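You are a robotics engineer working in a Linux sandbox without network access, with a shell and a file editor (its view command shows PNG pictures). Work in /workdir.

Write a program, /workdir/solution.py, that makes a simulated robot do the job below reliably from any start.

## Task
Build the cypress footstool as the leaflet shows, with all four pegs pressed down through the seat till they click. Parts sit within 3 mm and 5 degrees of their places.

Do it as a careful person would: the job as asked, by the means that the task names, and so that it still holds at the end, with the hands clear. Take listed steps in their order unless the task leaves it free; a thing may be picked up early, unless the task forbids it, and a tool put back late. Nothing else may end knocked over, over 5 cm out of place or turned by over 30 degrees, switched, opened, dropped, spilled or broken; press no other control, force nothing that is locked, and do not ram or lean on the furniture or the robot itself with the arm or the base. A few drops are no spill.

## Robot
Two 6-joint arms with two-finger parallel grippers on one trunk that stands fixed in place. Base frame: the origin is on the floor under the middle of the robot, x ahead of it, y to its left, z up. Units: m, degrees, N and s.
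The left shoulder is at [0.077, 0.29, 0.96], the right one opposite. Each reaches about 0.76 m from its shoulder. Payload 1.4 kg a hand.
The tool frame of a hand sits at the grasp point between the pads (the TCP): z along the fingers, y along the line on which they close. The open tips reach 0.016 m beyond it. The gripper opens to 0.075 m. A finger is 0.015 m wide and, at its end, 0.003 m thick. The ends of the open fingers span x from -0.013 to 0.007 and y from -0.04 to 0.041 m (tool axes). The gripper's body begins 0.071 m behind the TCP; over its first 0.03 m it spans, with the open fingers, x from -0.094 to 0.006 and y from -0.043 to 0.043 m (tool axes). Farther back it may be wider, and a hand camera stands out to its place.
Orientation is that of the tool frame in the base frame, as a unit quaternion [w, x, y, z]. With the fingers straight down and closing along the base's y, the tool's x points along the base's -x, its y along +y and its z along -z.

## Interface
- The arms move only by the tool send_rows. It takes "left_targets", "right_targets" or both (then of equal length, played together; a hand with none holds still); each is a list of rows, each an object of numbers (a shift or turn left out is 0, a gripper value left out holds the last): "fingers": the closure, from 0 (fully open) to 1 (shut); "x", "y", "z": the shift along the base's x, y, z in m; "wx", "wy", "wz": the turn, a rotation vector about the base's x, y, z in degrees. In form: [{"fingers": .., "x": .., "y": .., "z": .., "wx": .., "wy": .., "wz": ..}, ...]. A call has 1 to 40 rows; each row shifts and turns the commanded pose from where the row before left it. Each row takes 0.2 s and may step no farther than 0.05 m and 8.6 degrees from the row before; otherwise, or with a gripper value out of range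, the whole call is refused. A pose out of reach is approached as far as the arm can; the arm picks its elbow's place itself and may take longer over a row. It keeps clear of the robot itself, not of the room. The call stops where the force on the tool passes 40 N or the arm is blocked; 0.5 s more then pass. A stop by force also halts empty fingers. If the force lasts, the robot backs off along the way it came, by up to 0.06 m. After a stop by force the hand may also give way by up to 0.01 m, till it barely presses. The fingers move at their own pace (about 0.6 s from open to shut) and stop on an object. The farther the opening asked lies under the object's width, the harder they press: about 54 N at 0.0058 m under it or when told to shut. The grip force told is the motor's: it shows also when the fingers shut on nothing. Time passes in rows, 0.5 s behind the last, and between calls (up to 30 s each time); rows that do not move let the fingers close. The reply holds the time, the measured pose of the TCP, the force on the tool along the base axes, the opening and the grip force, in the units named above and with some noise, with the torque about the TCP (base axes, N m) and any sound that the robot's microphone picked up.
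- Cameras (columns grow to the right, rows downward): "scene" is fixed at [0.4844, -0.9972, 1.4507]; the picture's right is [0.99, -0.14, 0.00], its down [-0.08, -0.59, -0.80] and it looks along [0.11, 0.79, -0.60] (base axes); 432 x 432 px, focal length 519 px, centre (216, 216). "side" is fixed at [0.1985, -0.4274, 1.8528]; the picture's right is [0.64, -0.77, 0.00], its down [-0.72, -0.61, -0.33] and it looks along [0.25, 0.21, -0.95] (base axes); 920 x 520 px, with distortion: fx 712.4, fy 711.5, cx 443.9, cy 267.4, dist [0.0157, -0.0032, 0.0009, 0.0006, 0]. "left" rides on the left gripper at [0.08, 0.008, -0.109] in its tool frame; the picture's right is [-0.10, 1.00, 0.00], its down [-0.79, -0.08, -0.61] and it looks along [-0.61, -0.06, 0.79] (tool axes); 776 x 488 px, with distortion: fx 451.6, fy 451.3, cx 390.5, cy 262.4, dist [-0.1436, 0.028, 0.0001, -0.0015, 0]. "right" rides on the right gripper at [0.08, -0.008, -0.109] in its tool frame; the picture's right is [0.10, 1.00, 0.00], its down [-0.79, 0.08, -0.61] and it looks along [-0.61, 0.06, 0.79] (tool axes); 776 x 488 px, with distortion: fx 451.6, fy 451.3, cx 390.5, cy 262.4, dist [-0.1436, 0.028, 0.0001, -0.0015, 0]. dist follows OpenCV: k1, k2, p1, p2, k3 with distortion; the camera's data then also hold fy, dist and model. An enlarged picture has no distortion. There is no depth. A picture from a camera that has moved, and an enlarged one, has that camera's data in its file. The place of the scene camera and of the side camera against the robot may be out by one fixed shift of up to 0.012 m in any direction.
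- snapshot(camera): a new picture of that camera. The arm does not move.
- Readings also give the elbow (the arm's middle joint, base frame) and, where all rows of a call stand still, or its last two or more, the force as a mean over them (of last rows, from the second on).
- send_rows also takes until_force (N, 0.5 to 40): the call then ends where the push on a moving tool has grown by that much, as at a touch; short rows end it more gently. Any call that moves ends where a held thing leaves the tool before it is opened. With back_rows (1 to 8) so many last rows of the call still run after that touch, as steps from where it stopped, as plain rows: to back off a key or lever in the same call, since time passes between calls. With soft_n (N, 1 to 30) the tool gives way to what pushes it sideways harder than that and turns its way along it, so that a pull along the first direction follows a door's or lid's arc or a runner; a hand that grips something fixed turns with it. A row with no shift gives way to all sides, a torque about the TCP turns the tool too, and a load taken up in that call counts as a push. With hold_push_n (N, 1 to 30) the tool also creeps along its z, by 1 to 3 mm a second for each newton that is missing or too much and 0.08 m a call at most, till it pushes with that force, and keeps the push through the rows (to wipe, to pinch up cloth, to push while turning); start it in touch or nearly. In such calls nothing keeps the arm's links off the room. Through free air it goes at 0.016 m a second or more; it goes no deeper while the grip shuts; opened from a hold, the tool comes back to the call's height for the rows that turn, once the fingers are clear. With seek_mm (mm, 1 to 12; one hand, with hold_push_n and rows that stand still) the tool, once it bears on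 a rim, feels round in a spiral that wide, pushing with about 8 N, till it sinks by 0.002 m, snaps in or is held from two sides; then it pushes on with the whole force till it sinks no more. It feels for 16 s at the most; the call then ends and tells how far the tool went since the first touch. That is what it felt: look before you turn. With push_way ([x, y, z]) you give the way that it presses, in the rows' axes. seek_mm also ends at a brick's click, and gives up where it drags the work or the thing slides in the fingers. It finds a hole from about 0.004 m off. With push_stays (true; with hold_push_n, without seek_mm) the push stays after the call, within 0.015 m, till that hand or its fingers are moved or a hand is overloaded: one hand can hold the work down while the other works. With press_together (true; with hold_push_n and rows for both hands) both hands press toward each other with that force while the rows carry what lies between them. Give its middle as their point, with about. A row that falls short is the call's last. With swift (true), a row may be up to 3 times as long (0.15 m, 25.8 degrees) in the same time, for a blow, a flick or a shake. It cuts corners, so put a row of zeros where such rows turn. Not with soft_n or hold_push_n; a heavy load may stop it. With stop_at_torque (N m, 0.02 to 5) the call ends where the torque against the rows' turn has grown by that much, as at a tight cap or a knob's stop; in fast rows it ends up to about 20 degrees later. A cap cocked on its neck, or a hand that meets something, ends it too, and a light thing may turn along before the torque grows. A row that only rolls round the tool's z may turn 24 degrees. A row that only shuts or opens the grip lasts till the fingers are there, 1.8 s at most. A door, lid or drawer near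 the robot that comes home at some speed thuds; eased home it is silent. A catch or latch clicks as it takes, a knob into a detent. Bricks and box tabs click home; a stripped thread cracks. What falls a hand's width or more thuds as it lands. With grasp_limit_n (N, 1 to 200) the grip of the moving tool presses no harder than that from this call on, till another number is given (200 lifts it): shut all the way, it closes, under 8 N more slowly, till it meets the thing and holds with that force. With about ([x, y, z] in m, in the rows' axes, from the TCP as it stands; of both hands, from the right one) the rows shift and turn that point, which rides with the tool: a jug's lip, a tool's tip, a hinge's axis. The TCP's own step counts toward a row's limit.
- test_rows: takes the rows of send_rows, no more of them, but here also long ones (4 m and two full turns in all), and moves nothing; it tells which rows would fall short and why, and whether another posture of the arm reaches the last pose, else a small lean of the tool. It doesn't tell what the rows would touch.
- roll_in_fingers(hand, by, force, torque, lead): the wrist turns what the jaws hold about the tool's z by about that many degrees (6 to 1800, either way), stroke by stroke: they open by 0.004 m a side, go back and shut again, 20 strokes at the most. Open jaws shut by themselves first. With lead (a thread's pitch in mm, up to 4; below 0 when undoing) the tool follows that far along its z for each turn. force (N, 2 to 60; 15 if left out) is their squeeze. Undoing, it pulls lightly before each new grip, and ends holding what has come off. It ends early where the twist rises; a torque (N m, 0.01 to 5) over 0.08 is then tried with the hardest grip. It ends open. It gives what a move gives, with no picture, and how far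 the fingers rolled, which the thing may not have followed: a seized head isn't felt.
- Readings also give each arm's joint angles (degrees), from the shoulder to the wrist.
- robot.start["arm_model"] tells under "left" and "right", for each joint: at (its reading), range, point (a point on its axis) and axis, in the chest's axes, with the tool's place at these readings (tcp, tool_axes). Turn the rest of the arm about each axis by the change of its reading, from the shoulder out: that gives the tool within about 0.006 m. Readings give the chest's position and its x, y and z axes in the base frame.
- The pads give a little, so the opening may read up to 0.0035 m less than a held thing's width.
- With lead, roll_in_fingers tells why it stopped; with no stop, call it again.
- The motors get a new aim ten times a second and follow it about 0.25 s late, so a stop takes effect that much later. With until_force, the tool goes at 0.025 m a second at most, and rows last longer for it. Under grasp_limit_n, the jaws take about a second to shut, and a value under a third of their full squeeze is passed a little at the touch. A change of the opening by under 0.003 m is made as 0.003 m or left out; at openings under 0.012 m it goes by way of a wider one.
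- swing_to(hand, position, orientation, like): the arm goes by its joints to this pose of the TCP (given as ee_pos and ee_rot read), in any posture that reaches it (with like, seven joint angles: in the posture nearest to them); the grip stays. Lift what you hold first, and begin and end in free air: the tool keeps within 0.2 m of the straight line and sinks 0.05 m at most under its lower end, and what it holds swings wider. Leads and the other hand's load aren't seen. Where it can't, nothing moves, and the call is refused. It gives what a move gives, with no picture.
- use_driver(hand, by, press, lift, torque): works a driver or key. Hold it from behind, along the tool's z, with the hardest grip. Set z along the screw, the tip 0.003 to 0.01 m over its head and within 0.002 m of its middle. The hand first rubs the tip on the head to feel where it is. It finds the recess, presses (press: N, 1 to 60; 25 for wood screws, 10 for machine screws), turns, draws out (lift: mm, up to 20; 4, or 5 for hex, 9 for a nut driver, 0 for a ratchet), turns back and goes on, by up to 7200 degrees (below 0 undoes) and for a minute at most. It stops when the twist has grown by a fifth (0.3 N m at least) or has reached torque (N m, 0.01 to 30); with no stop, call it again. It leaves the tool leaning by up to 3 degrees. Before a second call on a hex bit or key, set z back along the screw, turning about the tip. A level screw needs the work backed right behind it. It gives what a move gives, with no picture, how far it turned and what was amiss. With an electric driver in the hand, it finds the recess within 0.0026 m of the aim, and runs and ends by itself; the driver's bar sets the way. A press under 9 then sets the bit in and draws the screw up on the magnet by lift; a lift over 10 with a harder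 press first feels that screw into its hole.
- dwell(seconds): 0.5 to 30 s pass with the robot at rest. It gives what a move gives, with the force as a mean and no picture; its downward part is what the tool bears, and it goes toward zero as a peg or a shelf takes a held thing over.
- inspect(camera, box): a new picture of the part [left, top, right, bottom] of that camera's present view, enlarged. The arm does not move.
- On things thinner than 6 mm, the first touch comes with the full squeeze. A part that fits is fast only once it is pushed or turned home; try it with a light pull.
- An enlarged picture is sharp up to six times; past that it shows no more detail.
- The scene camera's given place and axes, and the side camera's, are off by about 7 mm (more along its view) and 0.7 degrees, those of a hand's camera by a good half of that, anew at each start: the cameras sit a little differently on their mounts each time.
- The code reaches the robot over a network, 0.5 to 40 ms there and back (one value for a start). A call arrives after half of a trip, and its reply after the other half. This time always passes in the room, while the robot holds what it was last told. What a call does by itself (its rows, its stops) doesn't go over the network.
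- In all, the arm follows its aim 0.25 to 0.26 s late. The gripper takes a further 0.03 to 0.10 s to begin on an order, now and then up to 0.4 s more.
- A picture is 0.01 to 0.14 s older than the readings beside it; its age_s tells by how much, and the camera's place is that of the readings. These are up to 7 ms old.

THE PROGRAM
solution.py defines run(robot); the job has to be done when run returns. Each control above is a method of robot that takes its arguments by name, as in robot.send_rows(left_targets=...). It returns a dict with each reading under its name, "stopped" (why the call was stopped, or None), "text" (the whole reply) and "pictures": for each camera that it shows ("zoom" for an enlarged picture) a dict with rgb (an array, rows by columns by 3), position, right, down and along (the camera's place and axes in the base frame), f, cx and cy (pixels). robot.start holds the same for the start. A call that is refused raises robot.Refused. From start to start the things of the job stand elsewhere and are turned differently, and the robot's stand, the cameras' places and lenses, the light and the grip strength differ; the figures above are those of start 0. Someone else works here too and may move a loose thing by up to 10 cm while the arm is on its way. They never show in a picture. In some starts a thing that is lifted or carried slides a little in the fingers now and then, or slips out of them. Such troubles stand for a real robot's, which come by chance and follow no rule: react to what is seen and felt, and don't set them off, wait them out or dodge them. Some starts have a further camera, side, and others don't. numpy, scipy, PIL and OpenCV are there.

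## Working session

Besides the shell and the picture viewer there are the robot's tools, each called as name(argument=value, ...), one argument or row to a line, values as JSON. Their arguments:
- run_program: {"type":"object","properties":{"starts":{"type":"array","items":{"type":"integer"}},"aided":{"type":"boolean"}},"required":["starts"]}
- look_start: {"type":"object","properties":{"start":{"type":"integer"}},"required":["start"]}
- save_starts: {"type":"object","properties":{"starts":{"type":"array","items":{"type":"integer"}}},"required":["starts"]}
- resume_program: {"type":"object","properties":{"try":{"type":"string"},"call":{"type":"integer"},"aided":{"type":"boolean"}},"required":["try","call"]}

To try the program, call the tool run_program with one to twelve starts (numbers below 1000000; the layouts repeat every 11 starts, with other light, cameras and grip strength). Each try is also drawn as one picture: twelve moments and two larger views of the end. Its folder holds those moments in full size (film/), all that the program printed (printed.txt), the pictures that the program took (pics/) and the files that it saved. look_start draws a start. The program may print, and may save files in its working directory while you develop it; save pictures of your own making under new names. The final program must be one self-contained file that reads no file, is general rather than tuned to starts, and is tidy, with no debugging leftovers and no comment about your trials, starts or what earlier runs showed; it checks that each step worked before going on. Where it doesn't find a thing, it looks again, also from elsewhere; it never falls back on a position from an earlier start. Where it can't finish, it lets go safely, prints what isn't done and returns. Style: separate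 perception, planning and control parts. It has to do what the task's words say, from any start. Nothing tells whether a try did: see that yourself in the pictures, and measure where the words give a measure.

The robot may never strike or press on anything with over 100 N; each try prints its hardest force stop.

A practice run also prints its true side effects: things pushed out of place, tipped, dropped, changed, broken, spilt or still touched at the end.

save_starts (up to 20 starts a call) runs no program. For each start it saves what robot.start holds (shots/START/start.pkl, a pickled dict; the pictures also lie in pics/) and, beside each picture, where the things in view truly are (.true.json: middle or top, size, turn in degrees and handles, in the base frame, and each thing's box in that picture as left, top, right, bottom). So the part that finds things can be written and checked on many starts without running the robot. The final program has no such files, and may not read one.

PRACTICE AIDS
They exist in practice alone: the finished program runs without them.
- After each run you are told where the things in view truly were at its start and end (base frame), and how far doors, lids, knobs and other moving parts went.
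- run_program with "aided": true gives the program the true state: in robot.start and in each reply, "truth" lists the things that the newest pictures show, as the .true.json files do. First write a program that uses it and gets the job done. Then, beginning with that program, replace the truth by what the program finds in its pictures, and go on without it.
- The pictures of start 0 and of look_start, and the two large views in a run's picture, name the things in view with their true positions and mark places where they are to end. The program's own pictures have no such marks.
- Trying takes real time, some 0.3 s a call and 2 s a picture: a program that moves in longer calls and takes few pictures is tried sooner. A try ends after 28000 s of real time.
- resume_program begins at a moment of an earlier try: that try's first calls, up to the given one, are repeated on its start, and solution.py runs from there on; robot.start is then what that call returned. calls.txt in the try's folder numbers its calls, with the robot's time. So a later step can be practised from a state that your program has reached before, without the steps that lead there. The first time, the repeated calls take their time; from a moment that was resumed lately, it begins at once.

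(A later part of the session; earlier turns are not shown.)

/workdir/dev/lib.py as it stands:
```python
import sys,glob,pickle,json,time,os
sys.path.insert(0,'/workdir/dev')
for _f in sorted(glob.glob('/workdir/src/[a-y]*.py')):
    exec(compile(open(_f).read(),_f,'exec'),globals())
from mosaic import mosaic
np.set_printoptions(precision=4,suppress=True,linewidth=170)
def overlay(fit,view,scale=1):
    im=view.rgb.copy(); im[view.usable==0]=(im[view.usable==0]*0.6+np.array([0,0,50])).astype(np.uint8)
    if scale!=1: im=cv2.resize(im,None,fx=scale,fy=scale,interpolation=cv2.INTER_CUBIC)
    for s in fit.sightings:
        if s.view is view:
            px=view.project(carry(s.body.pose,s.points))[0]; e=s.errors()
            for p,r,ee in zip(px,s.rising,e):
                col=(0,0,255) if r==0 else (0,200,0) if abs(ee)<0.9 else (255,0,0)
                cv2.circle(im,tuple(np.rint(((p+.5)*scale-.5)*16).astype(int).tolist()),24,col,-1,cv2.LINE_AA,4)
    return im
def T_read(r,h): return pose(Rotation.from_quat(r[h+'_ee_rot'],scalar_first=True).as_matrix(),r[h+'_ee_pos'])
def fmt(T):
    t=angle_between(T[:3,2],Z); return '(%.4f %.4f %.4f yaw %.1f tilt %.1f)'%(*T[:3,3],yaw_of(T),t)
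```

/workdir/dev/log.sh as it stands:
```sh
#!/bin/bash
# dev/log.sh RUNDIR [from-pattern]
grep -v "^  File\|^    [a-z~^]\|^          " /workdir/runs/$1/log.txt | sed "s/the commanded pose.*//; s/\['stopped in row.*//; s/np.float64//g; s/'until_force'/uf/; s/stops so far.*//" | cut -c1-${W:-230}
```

```bash
cd /workdir; cat src/g1_space.py src/g3_stool.py
```

```text
# ======================================================================================
# Planning, first part: room to move, ways through it, and grips.
# ======================================================================================

AMPLE = 0.03  # clearances are not told apart beyond this
RIGHTING = 4.0  # the cost of the grips that serve to stand a fallen board up
LEAST_ROOM, EASY_ROOM = 4.0, 16.0  # degrees to the end of a joint's range


def clearances(points, obstacles):
    """How far each point is from the nearest of some (shape, pose) pairs, up to twice what is ample."""
    columns = np.ascontiguousarray(points.reshape(-1, 3).T)
    squares = np.full(columns.shape[1], (2 * AMPLE) ** 2)
    if len(obstacles) and len(squares):
        corners = spread_over(np.array([where for _, where in obstacles]), np.array([shape.corners for shape, _ in obstacles]))
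        lows, highs = corners.min(1) - 2 * AMPLE, corners.max(1) + 2 * AMPLE
        for k in np.flatnonzero(((lows < columns.max(1)) & (highs > columns.min(1))).all(1)):
            shape, where = obstacles[k]
            near = np.flatnonzero(((columns > lows[k, :, None]) & (columns < highs[k, :, None])).all(0))
            local = where[:3, :3].T @ (columns[:, near] - where[:3, 3:])
            outside = np.maximum(np.maximum(shape.boxes[:, 0, :, None] - local, local - shape.boxes[:, 1, :, None]), 0)
            squares[near] = np.minimum(squares[near], (outside ** 2).sum(1).min(0))
    return np.sqrt(squares).reshape(points.shape[:-1])


def shadows(obstacles):
    """The same obstacles, let down to the table."""
    return [(shape, pose(where[:3, :3], (*where[:2, 3], TABLE))) for shape, where in obstacles]


@cache
def hand_skin(opening):
    """Points on a hand, in the tool frame, and the room that each needs."""
    groups = [(lump_points(finger_lumps(opening), 0.011), 0.003), (lump_points(palm_lumps(opening), 0.02), 0.007),
              (lump_points(CAMERA_LUMPS + MOTOR_LUMPS, 0.026), 0.008)]
    return np.vstack([points for points, _ in groups]), np.concatenate([np.full(len(points), room) for points, room in groups])


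@cache
def outer_skin(shape):
    return lump_points([box_lump(shape.low, shape.high)], 0.014)


HAND_CORNERS = np.array([(x, side * y, z) for x, y, z in ((0.108, 0.02, -0.107), (0.008, 0.04, -0.058), (-0.096, 0.04, -0.058))
                         for side in (-1, 1)])
ARM_SKINS = {link: lump_points([ARM_LUMPS[link]], 0.05) for link in (2, 3)}
HAND_BLOCK = Shape([[(-0.096, -0.06, -0.2), (0.01, 0.06, FINGER_REACH)], [(0.0, -0.02, -0.14), (0.108, 0.02, -0.107)]])
ARM_BLOCKS = {link: Shape([[corners[0, 0, 0], corners[1, 1, 1]]]) for link, corners in ARM_LUMPS.items()}


def arm_obstacles(arm, joints=None):
    links = arm.links(joints)
    return [(HAND_BLOCK, links[-1])] + [(block, links[link]) for link, block in ARM_BLOCKS.items()]


def link_clearances(links, obstacles):
    """The clearance of the forearm and the wrist, for each of some postures."""
    points = np.concatenate([spread_over(links[link], skin) for link, skin in ARM_SKINS.items()], -2)
    return clearances(points, obstacles).min(-1) - 0.01


def arm_clearance(arm, tools, opening, obstacles):
    """The least clearance of an arm with its tool at these poses. The fingers may touch the table."""
    skin, room = hand_skin(opening)
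    points = spread_over(np.asarray(tools), skin)
    above = np.where(room > 0.005, points[..., 2] - TABLE - room, np.where(points[..., 2] < TABLE - 0.001, -1, AMPLE))
    least = min(np.minimum(clearances(points, obstacles) - room, above).min(), AMPLE)
    return least if least < 0 else min(least, link_clearances(arm.links(arm.solve(tools)), obstacles).min())


def reach_costs(arm, tools):
    """Nothing for poses that the arm reaches with ease, infinite for those that it does not reach."""
    joints = arm.solve(tools)
    room = arm.room(joints)
    return np.where(room < LEAST_ROOM, np.inf, 0.5 * np.clip(1 - room / EASY_ROOM, 0, 1) + 0.3 * arm.failures_near(joints) ** 2)


class WayFinder:
    """Finds ways through the joints' space on which an arm keeps clear, and its load stays low over the bare table."""

    def __init__(self, arm, goal, obstacles, table, opening):
        self.arm, self.obstacles, self.table = arm, obstacles, table
        self.skin, self.room = hand_skin(round(opening, 3))
        self.probes = np.vstack([HAND_CORNERS, Z * FINGER_REACH])
        if arm.load is not None:
            load = carry(arm.in_hand, outer_skin(arm.load.shape))
            self.probes = np.vstack([self.probes, load[-8:], load[:-8:len(load) // 10]])
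            self.skin, self.room = np.vstack([self.skin, load]), np.r_[self.room, np.full(len(load), 0.002)]
        self.ends = np.array([arm.joints, goal])
        self.end_tools = arm.links(self.ends)[-1]
        self.end_gaps = self._clearance(self.ends)

    def search(self):
        """The corners of the way, as joint readings; None if there is none."""
        if self.arm.load is None and self._passable(*self.ends, 0.025):
            return self.ends[1:]
        corners = self._corners()
        for wanted, cramped in ((0.025, False), (0.014, False), (0.006, False), (0.006, True)):
            stops = np.vstack([self.ends, corners[self._is_clear(corners, wanted)][:90]])
            if cramped:
                stops = np.vstack([stops[:60], *(self._exits(end, wanted) for end in self.ends)])
            costs, passed = self._costs(stops), set()
            for _ in range(700):
                lengths, before = dijkstra(costs, indices=1, return_predecessors=True)
                if np.isinf(lengths[0]):
                    break
                way = [0]
                while way[-1] != 1:
                    way.append(before[way[-1]])
                for first, second in zip(way, way[1:]):
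                    if (first, second) not in passed and not self._passable(stops[first], stops[second], wanted):
                        costs[first, second] = costs[second, first] = np.inf
                        break
                    passed.add((first, second))
                else:
                    return stops[way[1:]]
        return None

    def _corners(self):
        """Joint readings over both ends, and in pairs, one low and one high, scattered between them."""
        chance, count = np.random.default_rng(len(self.arm.failures)), 200
        over = [raised(tool, height) for height in (0.015, 0.035, 0.07, 0.12, 0.17) for tool in self.end_tools]
        shares = chance.uniform(-0.1, 1.1, (count, 1))
        joints = self.ends[0] + (shares + chance.uniform(-0.3, 0.8, (count, 1))).clip(0, 1) * (self.ends[1] - self.ends[0])
        if self.arm.load is None or self.arm.load.shape is PEG:
            joints[:, 3:] += chance.normal(size=(count, 3)) * [12, 5, 15] * chance.uniform(-1, 1.5, (count, 1)).clip(0)
        tools = np.repeat(self.arm.links(joints)[-1][:, None], 2, 1)
        first, last = self.end_tools[:, :3, 3]
        places = (first + shares * (last - first))[:, :2] + chance.normal(size=(count, 2)) * chance.uniform(0.01, 0.12, (count, 1))
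        low, high = sorted((first[2], last[2]))
        tools[:, :, :2, 3] = places[:, None]
        tools[:, :, 2, 3] = [low, high] + chance.uniform(size=(count, 2)) ** 2 * [0.08, max(0.95 - high, 0) + 0.1]
        if self.arm.load is not None:
            tools = tools[np.argsort(self._harm(tools).sum(1) * chance.uniform(size=count))]
        tools = tools.reshape(-1, 4, 4)
        return self.arm.solve(np.vstack([over, tools[np.abs(tools[:, 1, 3]) < 0.58]]))

    def _exits(self, end, wanted):
        """The freest joint readings that lie a short, clear stretch from one end: for a hand that is under something."""
        joints = end + np.random.default_rng(0).normal(size=(200, 6)) * [6, 8, 10, 10, 10, 12]
        joints = joints[self._is_clear(joints, wanted)]
        exits = (near for near in joints[np.argsort(-self._clearance(joints))] if self._passable(end, near, wanted))
        return np.reshape(list(itertools.islice(exits, 15)), (-1, 6))

    def _costs(self, stops):
        """What each straight stretch costs: its length, weighed by the harm that a slip would do on it and by its risk of being blocked."""
        first, second = np.triu_indices(len(stops), 1)
        shares = np.array([0.1, 0.3, 0.5, 0.7, 0.9])[:, None, None]
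        tools = self.arm.links(stops[first] + shares * (stops[second] - stops[first]))[-1]
        probes = spread_over(tools, self.probes)
        weights = 1 + 30 * (np.minimum(clearances(probes, self.obstacles), probes[..., 2] - TABLE) < 0.012).any((0, 2))
        if self.arm.load is not None:
            weights = weights * self._harm(tools).mean(0)
        costs = np.zeros((len(stops), len(stops)))
        costs[first, second] = weights * np.linalg.norm((stops[first] - stops[second]) * [1, 1, 1, 0.6, 0.6, 0.4], axis=1) + 6
        return costs + costs.T

    def _harm(self, tools):
        """How bad it would be if the load fell from these poses: it scatters with height, and may hit parts or leave the table."""
        shape, poses = self.arm.load.shape, tools @ self.arm.in_hand
        corners = spread_over(poses, shape.corners)
        height = (corners[..., 2].min(-1) - TABLE).clip(0)
        lost = self.table.brink(corners[..., 0].min(-1), height) * (1 - 0.65 * poses[..., 2, 2] ** 8)
        points = np.concatenate([corners[..., ::3, :], corners.mean(-2, keepdims=True)], -2)
        points[..., 2] = TABLE + 0.01
        below = [(other, where) for other, where in self.obstacles if (other is STOOL if shape is PEG else isinstance(other, Board))]
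        over = clearances(points, shadows(below)).min(-1) < 0.005
        harm = 100 * lost * (1 - 0.6 * over) if shape is PEG else 60 * lost + 3 * over
        return harm + (height / 0.05).clip(0.5) + 8 * ~self.table.holds(corners, -0.01)

    def _clearance(self, joints):
        links = self.arm.links(joints)
        points = spread_over(links[-1], self.skin)
        gaps = (np.minimum(clearances(points, self.obstacles), points[..., 2] - TABLE) - self.room).min(-1)
        return np.minimum(gaps, link_clearances(links, self.obstacles))

    def _is_clear(self, joints, wanted):
        """Near the ends, no more clearance is asked for than these have."""
        clear = self.arm.room(joints) >= min(1.0, *self.arm.room(self.ends) - 1)
        if clear.any():
            places = self.arm.links(joints[clear])[-1][:, None, :3, 3]
            allowed = (self.end_gaps - 0.002 + 6 * wanted * np.linalg.norm(places - self.end_tools[:, :3, 3], axis=2)).min(1)
            clear[clear] = self._clearance(joints[clear]) >= np.minimum(allowed, wanted)
        return clear

    def _passable(self, first, second, wanted):
        joints = np.linspace(first, second, int(np.abs(second - first).max() / 2) + 3)
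        return all(self._is_clear(joints[2::5], wanted)) and all(self._is_clear(joints, wanted))


def camera_aimed(place, target, above_axis=8.0):
    """The tool pose at a place from which its camera has a target a little above the picture's middle."""
    facing = heading(np.subtract(target, place))
    tool = pose(pointing(facing), place)
    for _ in range(3):
        tool = pose(pointing(facing, angle_between(target - carry(tool, HAND_CAMERA), -Z) + above_axis - CAMERA_LEAN), place)
    return tool


def arm_points(arm, joints):
    """The middle of the forearm, the wrist and the TCP."""
    links = arm.links(joints)
    return np.stack([links[2] @ shift(0.12), links[3], links[-1]], -3)[..., :3, 3]


def choose_lookout(arm, target, sight_lines, busy=()):
    """Joint readings at which an idle arm looks at a target, and leaves these lines of sight and these places free."""
    side = SIDES[arm.hand]
    places = [(x, side * y, z) for x, y in ((0.23, 0.3), (0.25, 0.38), (0.27, 0.47), (0.21, 0.46), (0.18, 0.51)) for z in (1.0, 1.06, 1.12)]
    aimed = [camera_aimed(place, target) for place in places]
    tools = aimed + [pose(turn(Z, side * 20) @ tool[:3, :3], tool[:3, 3]) for tool in aimed] + [pose(pointing(0), place) for place in places]
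    lines = np.array([np.linspace(*line, 40) for line in sight_lines])
    options = []
    for joints, askance in zip(arm.solve(tools), np.repeat((0.0, 0.1, 0.6), len(places))):
        if arm.room(joints) >= LEAST_ROOM:
            blocked = (clearances(lines, arm_obstacles(arm, joints)).min(1) < 0.015).mean()
            gaps = np.linalg.norm(arm_points(arm, joints)[:, None] - np.reshape(busy, (-1, 3)), axis=2).min(1, initial=1.0)
            options.append((blocked + 6 * (0.3 - gaps).clip(0).sum() + askance + np.abs(joints - arm.joints).sum() / 1500, joints))
    return min(options, key=lambda option: option[0])[1]


def choose_viewpoint(arm, target, obstacles, low=False):
    """Joint readings at which a hand's camera looks closely at a spot on the table; None if there are none."""
    outward = heading(target - [SWING_AXIS[0], SIDES[arm.hand] * SWING_AXIS[1], 0])
    stands = itertools.product((0.06, 0.09), (0.14, 0.18)) if low else itertools.product((0.2, 0.24, 0.16), (0.06, 0.12, 0.18))
    for (height, away), aside in itertools.product(stands, (0, 25, -25, 50, -50, 75, -75)):
        tool = camera_aimed(target + Z * height - away * turn(Z, outward + aside)[:, 0], target)
        if arm.room(arm.solve(tool)) >= LEAST_ROOM and arm_clearance(arm, [tool], FULL_OPENING, obstacles) > 0.02:
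            return arm.solve(tool)
    return None


def choose_retreat(arm, obstacles):
    """The pose to which a hand can go straight that leaves the table the farthest below it."""
    tool, options = arm.tool.pose, []
    inward = unit(np.array([SWING_AXIS[0], SIDES[arm.hand] * SWING_AXIS[1], tool[2, 3]]) - tool[:3, 3])
    least = min(arm_clearance(arm, [tool], round(arm.opening, 3), obstacles), 0.008) - 0.002
    least_room = np.clip(arm.room(arm.joints) - 1, 0, LEAST_ROOM)
    for way, length in itertools.product((Z, Z + 0.5 * inward, Z - tool[:3, 2], Z - 0.5 * inward), (0.16, 0.12, 0.08, 0.04)):
        tools = np.array([shift(*way / way[2] * length * share) @ tool for share in np.linspace(0.1, 1, 10)])
        if tools[-1, 2, 3] < 1.0 and arm.room(arm.solve(tools)).min() > least_room:
            if arm_clearance(arm, tools, round(arm.opening, 3), obstacles) >= least:
                options.append((length - 0.01 * norm(way[:2]), tools[-1]))
    return max(options, key=lambda option: option[0], default=(0, tool))[1]


def choose_vantage(arm, body, grip, obstacles):
    """A pose from which to see a peg from above before taking it at a slant; None if the grip needs none or has none."""
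    hover = grip.hover(body.pose)
    if body.shape is PEG and hover[2, 0] < -0.4:
        for degrees, height in itertools.product((30, 20, 10), (0.03, 0.015, 0.05)):
            tool = shift(*body.middle + Z * height) @ pose(turn(hover[:3, 1], degrees)) @ shift(*-body.middle) @ hover
            if arm.room(arm.solve(tool)) >= LEAST_ROOM and arm_clearance(arm, [tool], grip.opening, obstacles) > 0.012:
                return tool
    return None


@dataclass
class Grip:
    tool: np.ndarray  # in the part's frame
    width: float
    opening: float
    back_off: float  # along the fingers, till they are well clear of the part
    cost: float

    def hover(self, where):
        return where @ self.tool @ shift(z=-self.back_off)


def pinches(shape, tip, up, closing, width, opening, depth, leans, cost=0.0):
    """Grips from above with the fingers' lowest corner at tip, this deep under the part's top, camera on either side."""
    grips = []
    for side, lean in itertools.product((1, -1), leans):
        rotation = np.c_[np.cross(side * closing, -up), side * closing, -up] @ turn(Y, -lean)
        place = tip + up * 0.007 * abs(math.sin(math.radians(lean))) - rotation[:, 2] * FINGER_REACH
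        awkward = max(lean - 15, -lean, 0) / 70
        grip = Grip(pose(rotation, place), width, opening, (depth + 0.022) / math.cos(math.radians(lean)), cost + awkward)
        skin, room = hand_skin(opening)
        if (clearances(carry(grip.tool, skin), [(shape, np.eye(4))]) >= room).all():
            grips.append(grip)
    return grips


def make_grips():
    leans = (-12, 0, 12, 22, 32, 40)
    leg = pinches(LEG, Z * (LEG_HIGH - 0.046), Z, X, LEG_THICK, 0.055, 0.046, leans)
    for y in (-0.04, 0.04):
        leg += pinches(LEG, Y * y + Z * (LEG_HIGH - 0.034), Z, X, LEG_THICK, 0.055, 0.034, leans, 0.35)
    for side in (-1, 1):
        horn, width = Y * side * (LEG_WIDE + LEG_NOTCH) / 4 + Z * LEG_HIGH, (LEG_WIDE - LEG_NOTCH) / 2
        for up in (X, -X):
            leg += pinches(LEG, horn - Z * 0.012 - up * 0.008, up, Y, width, 0.07, 0.019, (0, 15, 28), RIGHTING)
            slanted = pinches(LEG, horn - Z * 0.02 - up * 0.008, up, Y, width, 0.07, 0.019, (45,), RIGHTING)
            leg += [grip for grip in slanted if grip.tool[2, 2] < 0]
    leg += [grip for up in (Y, -Y) for grip in pinches(LEG, up * 0.02 + Z * 0.08, up, X, LEG_THICK, 0.055, 0.05, (0, 45), RIGHTING)]
    rail = [grip for up in (Y, -Y) for grip in pinches(RAIL, Z * RAIL_HIGH / 2 - up * 0.007, up, Z, RAIL_HIGH, 0.062, 0.016,
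                                                       (0, 15, 28, 45), RIGHTING)]
    for x in (0, -0.025, 0.025, -0.05, 0.05):
        rail += pinches(RAIL, X * x + Z * (RAIL_HIGH - 0.026), Z, Y, RAIL_THICK, 0.05, 0.026, leans, 6 * abs(x))
    seat = []
    for x in (0, -0.012, 0.012, -0.024, 0.024):
        seat += pinches(SEAT, X * x + Z * 0.004, Z, Y, 2 * SLOT_INNER, 0.055, 0.018, leans, 10 * abs(x))
    bottom = X * (PEG_THICK / 2 - 0.0003)
    peg = []
    for opening, cost in ((0.032, 0.0), (0.022, 0.2)):
        peg += pinches(PEG, bottom, -X, Y, PEG_THICK, opening, PEG_THICK, (0, 15, 28), cost)
        for end in (-1, 1):
            slanted = pinches(PEG, bottom + Z * end * 0.008, -X, Y, PEG_THICK, opening, PEG_THICK, (45,), cost - 0.4)
            peg += [grip for grip in slanted if grip.tool[2, 2] * end < 0]
    peg += pinches(PEG, bottom, -X, Z, PEG_LONG, 0.058, PEG_THICK, (0, 15, 28, 38), 0.4)
    stool = [replace(grip, tool=SEAT_PLACE @ grip.tool) for grip in seat[:len(seat) // 5]]
    return {LEG: leg, RAIL: rail, SEAT: seat, PEG: peg, STOOL: stool}


GRIPS = make_grips()
# ======================================================================================
# Planning, third part: how far the stool has come.
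# ======================================================================================

SEAT_FIT = 0.0013  # how far the holes of the seat may be from those of the legs
LENIENCY = (1.0, 1.0, 1.25, 1.5, 1.75)  # by the number of times that a board has been put in


def laid_over(start, points, targets):
    """The upright pose near start that brings points (in its frame) nearest to their targets."""
    points = carry(start, points)
    here, there = points - points.mean(0), targets - targets.mean(0)
    yaw = heading([(here * there)[:, :2].sum(), np.cross(here, there)[:, 2].sum()])
    return upright(*targets.mean(0)[:2], 0, yaw) @ shift(*-points.mean(0)[:2]) @ start


def peg_depth(peg, hole):
    """How far a peg's lower end is down a hole; None if it does not stand in it."""
    local = inverse(hole) @ peg.pose
    depth = PEG_LONG / 2 - local[2, 3]
    return depth if abs(local[2, 2]) > 0.93 and norm(local[:2, 3]) < 0.005 and -0.001 < depth < 0.05 else None


class Progress:
    """Where the stool is built, and what is in it so far."""

    def __init__(self, site, order):
        self.site, self.order = site, order
        self.built = {}  # the boards that are in, with their places
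        self.attempts = {}  # how often each body has been put in
        self.stool = None  # the four boards as one body, once they are all in
        self.pressed = set()  # the numbers of the holes whose pegs are home
        self.balked = None  # the number of the hole whose peg has just failed to click

    def is_void(self, bodies):
        """Whether the legs for which this site was chosen have been lost from sight before one of them stood on it."""
        return self.stool is None and not any(leg in bodies for leg in self.built) and any(leg not in bodies for leg, _ in self.order)

    def frame(self, shape):
        """The stool's frame as it matters to the next part of this shape."""
        if self.stool is not None:
            return facing_like(self.stool.pose, self.site)
        poses, places = [facing_like(body.pose, self.site) for body in self.built][:2], list(self.built.values())[:2]
        if len(poses) < 2:
            return levelled(LEG, poses[0]) @ inverse(places[0]) if poses else self.site
        half_span = 0.01 if shape is RAIL else HOLE_SPAN / 2
        marks = np.array([(0, side * half_span, LEG_HIGH) for side in (-1, 1)])
        return laid_over(self.site, *(np.vstack([carry(where, marks) for where in frames]) for frames in (places, poses)))

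    def review(self, bodies):
        """Finds which boards are in their places."""
        legs = [(body, place) for body in [*self.built, *bodies] for place in LEG_PLACES
                if body in bodies and body.shape is LEG and is_at(body.pose, self.site @ place, 0.012, 5) and body.pose[2, 2] > 0.999]
        self.built = dict(legs[:1])
        bridged = any(body.shape is RAIL and body.middle[2] > TABLE + 0.09 and body.pose[2, 2] > 0.9 for body in bodies)
        for shape in (LEG, RAIL, SEAT) if legs else ():
            step = self._next_board(bodies, shape)
            if not step or not self._fits(step.body, self.frame(shape) @ step.places[0], bridged):
                break
            self.built[step.body] = step.places[0]
        self.site = levelled(STOOL, self.frame(SEAT))

    def _fits(self, body, wanted, bridged):
        leniency = LENIENCY[min(self.attempts.get(body, 0), len(LENIENCY) - 1)]
        if body.shape is SEAT:
            return miss(facing_like(body.pose, wanted), wanted, seat_holes()) < SEAT_FIT * leniency
        metres, degrees = LEG_FIT if body.shape is LEG and not bridged else PART_FIT
        return is_at(body.pose, wanted, min(metres * leniency, PART_FIT[0]), min(degrees * leniency, PART_FIT[1]))

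    def _next_board(self, bodies, shape):
        places = {LEG: [place for place in LEG_PLACES if not any(place is used for used in self.built.values())],
                  RAIL: [RAIL_PLACE], SEAT: [SEAT_PLACE]}[shape]
        return next((Step(body, places) for body in bodies if body.shape is shape and body not in self.built), None)

    def holes(self):
        return [self.frame(PEG) @ place for place in HOLE_PLACES]

    def filling(self, pegs):
        """Which loose peg stands in which hole, by the hole's number."""
        return {k: peg for k, hole in enumerate(self.holes()) for peg in pegs if k not in self.pressed and peg_depth(peg, hole) is not None}

    def is_barred(self, number, peg):
        """Whether a peg that would not click stands on top of a leg that can still slide along its groove."""
        pinned = any(k // 2 == number // 2 for k in self.pressed)
        return self.balked == number and not pinned and peg_depth(peg, self.holes()[number]) < PEG_LOOSE - 0.001

    def steps(self, bodies):
        """What is still to be put in, in the leaflet's order."""
        free = [place for k, place in enumerate(HOLE_PLACES) if k not in self.pressed]
        pegs = [Step(body, free) for body in bodies if body.shape is PEG]
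        if self.stool is not None:
            return pegs
        legs = [Step(leg, [place]) for leg, place in self.order] if not self.built else [self._next_board(bodies, LEG)]
        return [step for step in legs + [self._next_board(bodies, shape) for shape in (RAIL, SEAT)] if step] + pegs
```

```bash
cd /workdir; ls runs/028_start86/ck | grep -E '(42|43|44)[0-9]' | tr '\n' ' '; cd dev; SAY=1 W=520 C=3 python off.py 28:86 428 430 437; W=190 ./log.sh 028_start86 2>/dev/null | head -1; cd ..; W=190 dev/log.sh 028_start86 | awk '/== step at call 425/{f=1} f' | head -32
```

```text
look428.pkl look430.pkl look437.pkl look441.pkl look445.pkl move425.pkl move430.pkl move437.pkl move441.pkl  look 428 ir 0.5s B 0.98/104 P 0.95/12 S 0.87/485 d[-0.0 -0.6 0.0] 0.5 tool r[0.4 -0.5 -0.3] 0.5 s[3 2 3]
 look 430 l 0.6s P 0.00/25 tool l[0.2 -2.9 1.6] 0.4 s[5 4 4]
 look 437 iclr 2.1s B 0.91/219 d[-0.2 0.8 0.0] 0.2 P 0.60/8 d[-30.5 2.4 0.0] 13.2 S 0.93/677 tool l[1.8 -1.0 0.3] 0.2 s[3 2 3] r[1.4 0.4 1.3] 0.7 s[3 3 3]
== step at call 0 0s 21:20:11
== step at call 425 578s 21:44:47
= site [447.7 -210.6 740.0] y121.1 t0.0 built 4  {0, 1, 2} 
park right    
   426 583s r n9 cmd[-214.9 -186.8 60.9] 26.2d got[-213.9 -189.0 62.4] F[-0 -1 0] w75.1 g0    
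 look 428 ir 0.6s B 0.98/104 P 0.95/12 S 0.87/485 d[-0.0 -0.6 0.0] 0.5 tool r[0.4 -0.5 -0.3] 0.5 s[3 2 3]
take left peg [413.7 287.2 746.0] y80.0 t90.0  
   429 588s l n21 cmd[176.7 -15.0 -209.5] 143.4d got[175.3 -14.0 -210.0] F[-0 0 1] w22.3 g0    
 look 430 l 0.6s P 0.00/39 tool l[0.2 -2.9 1.6] 0.4 s[5 4 4]
 look 430 l 0.5s P 0.00/25 tool l[0.2 -2.9 1.6] 0.4 s[5 4 4]
!! TROUBLE at 430 the peg is not where it was expected < transfer take grasp look
== step at call 430 588s 21:45:12
withdraw left 
   431 592s l n11 cmd[1.8 0.1 159.3] 0.0d got[4.5 0.5 159.3] F[-1 -1 -1] w22.3 g0    
withdraw right 
survey 
park left   
   432 596s l n15 cmd[-180.6 12.4 50.9] 99.6d got[-182.2 12.3 50.0] F[1 2 1] w75.1 g0    
park right   
   433 598s r n6 cmd[38.8 -166.3 -0.8] 17.3d got[37.8 -164.6 -0.7] F[-1 1 -1] w75.1 g0    
 look 437 iclr 1.3s B 0.91/219 d[-0.2 0.8 0.0] 0.2 P 0.60/8 d[-30.5 2.4 0.0] 13.2 S 0.93/677 tool l[1.8 -1.0 0.3] 0.2 s[3 2 3] r[1.4 0.4 1.3] 0.7 s[3 3 3]
= site [447.8 -211.2 740.0] y120.5 t0.0 built 4  {0, 1, 2} 
!! TROUBLE at 437 a peg lies where no hand can take it < next_move uncover
== step at call 437 598s 21:45:36
withdraw left 
withdraw right 
survey 
park left   
park right   
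 look 441 iclr 0.6s B 0.92/219 P 0.59/8 S 0.92/677 tool
= site [447.8 -211.2 740.0] y120.5 t0.0 built 4  {0, 1, 2} 
!! TROUBLE at 441 a peg lies where no hand can take it < next_move uncover
== step at call 441 598s 21:45:52
```

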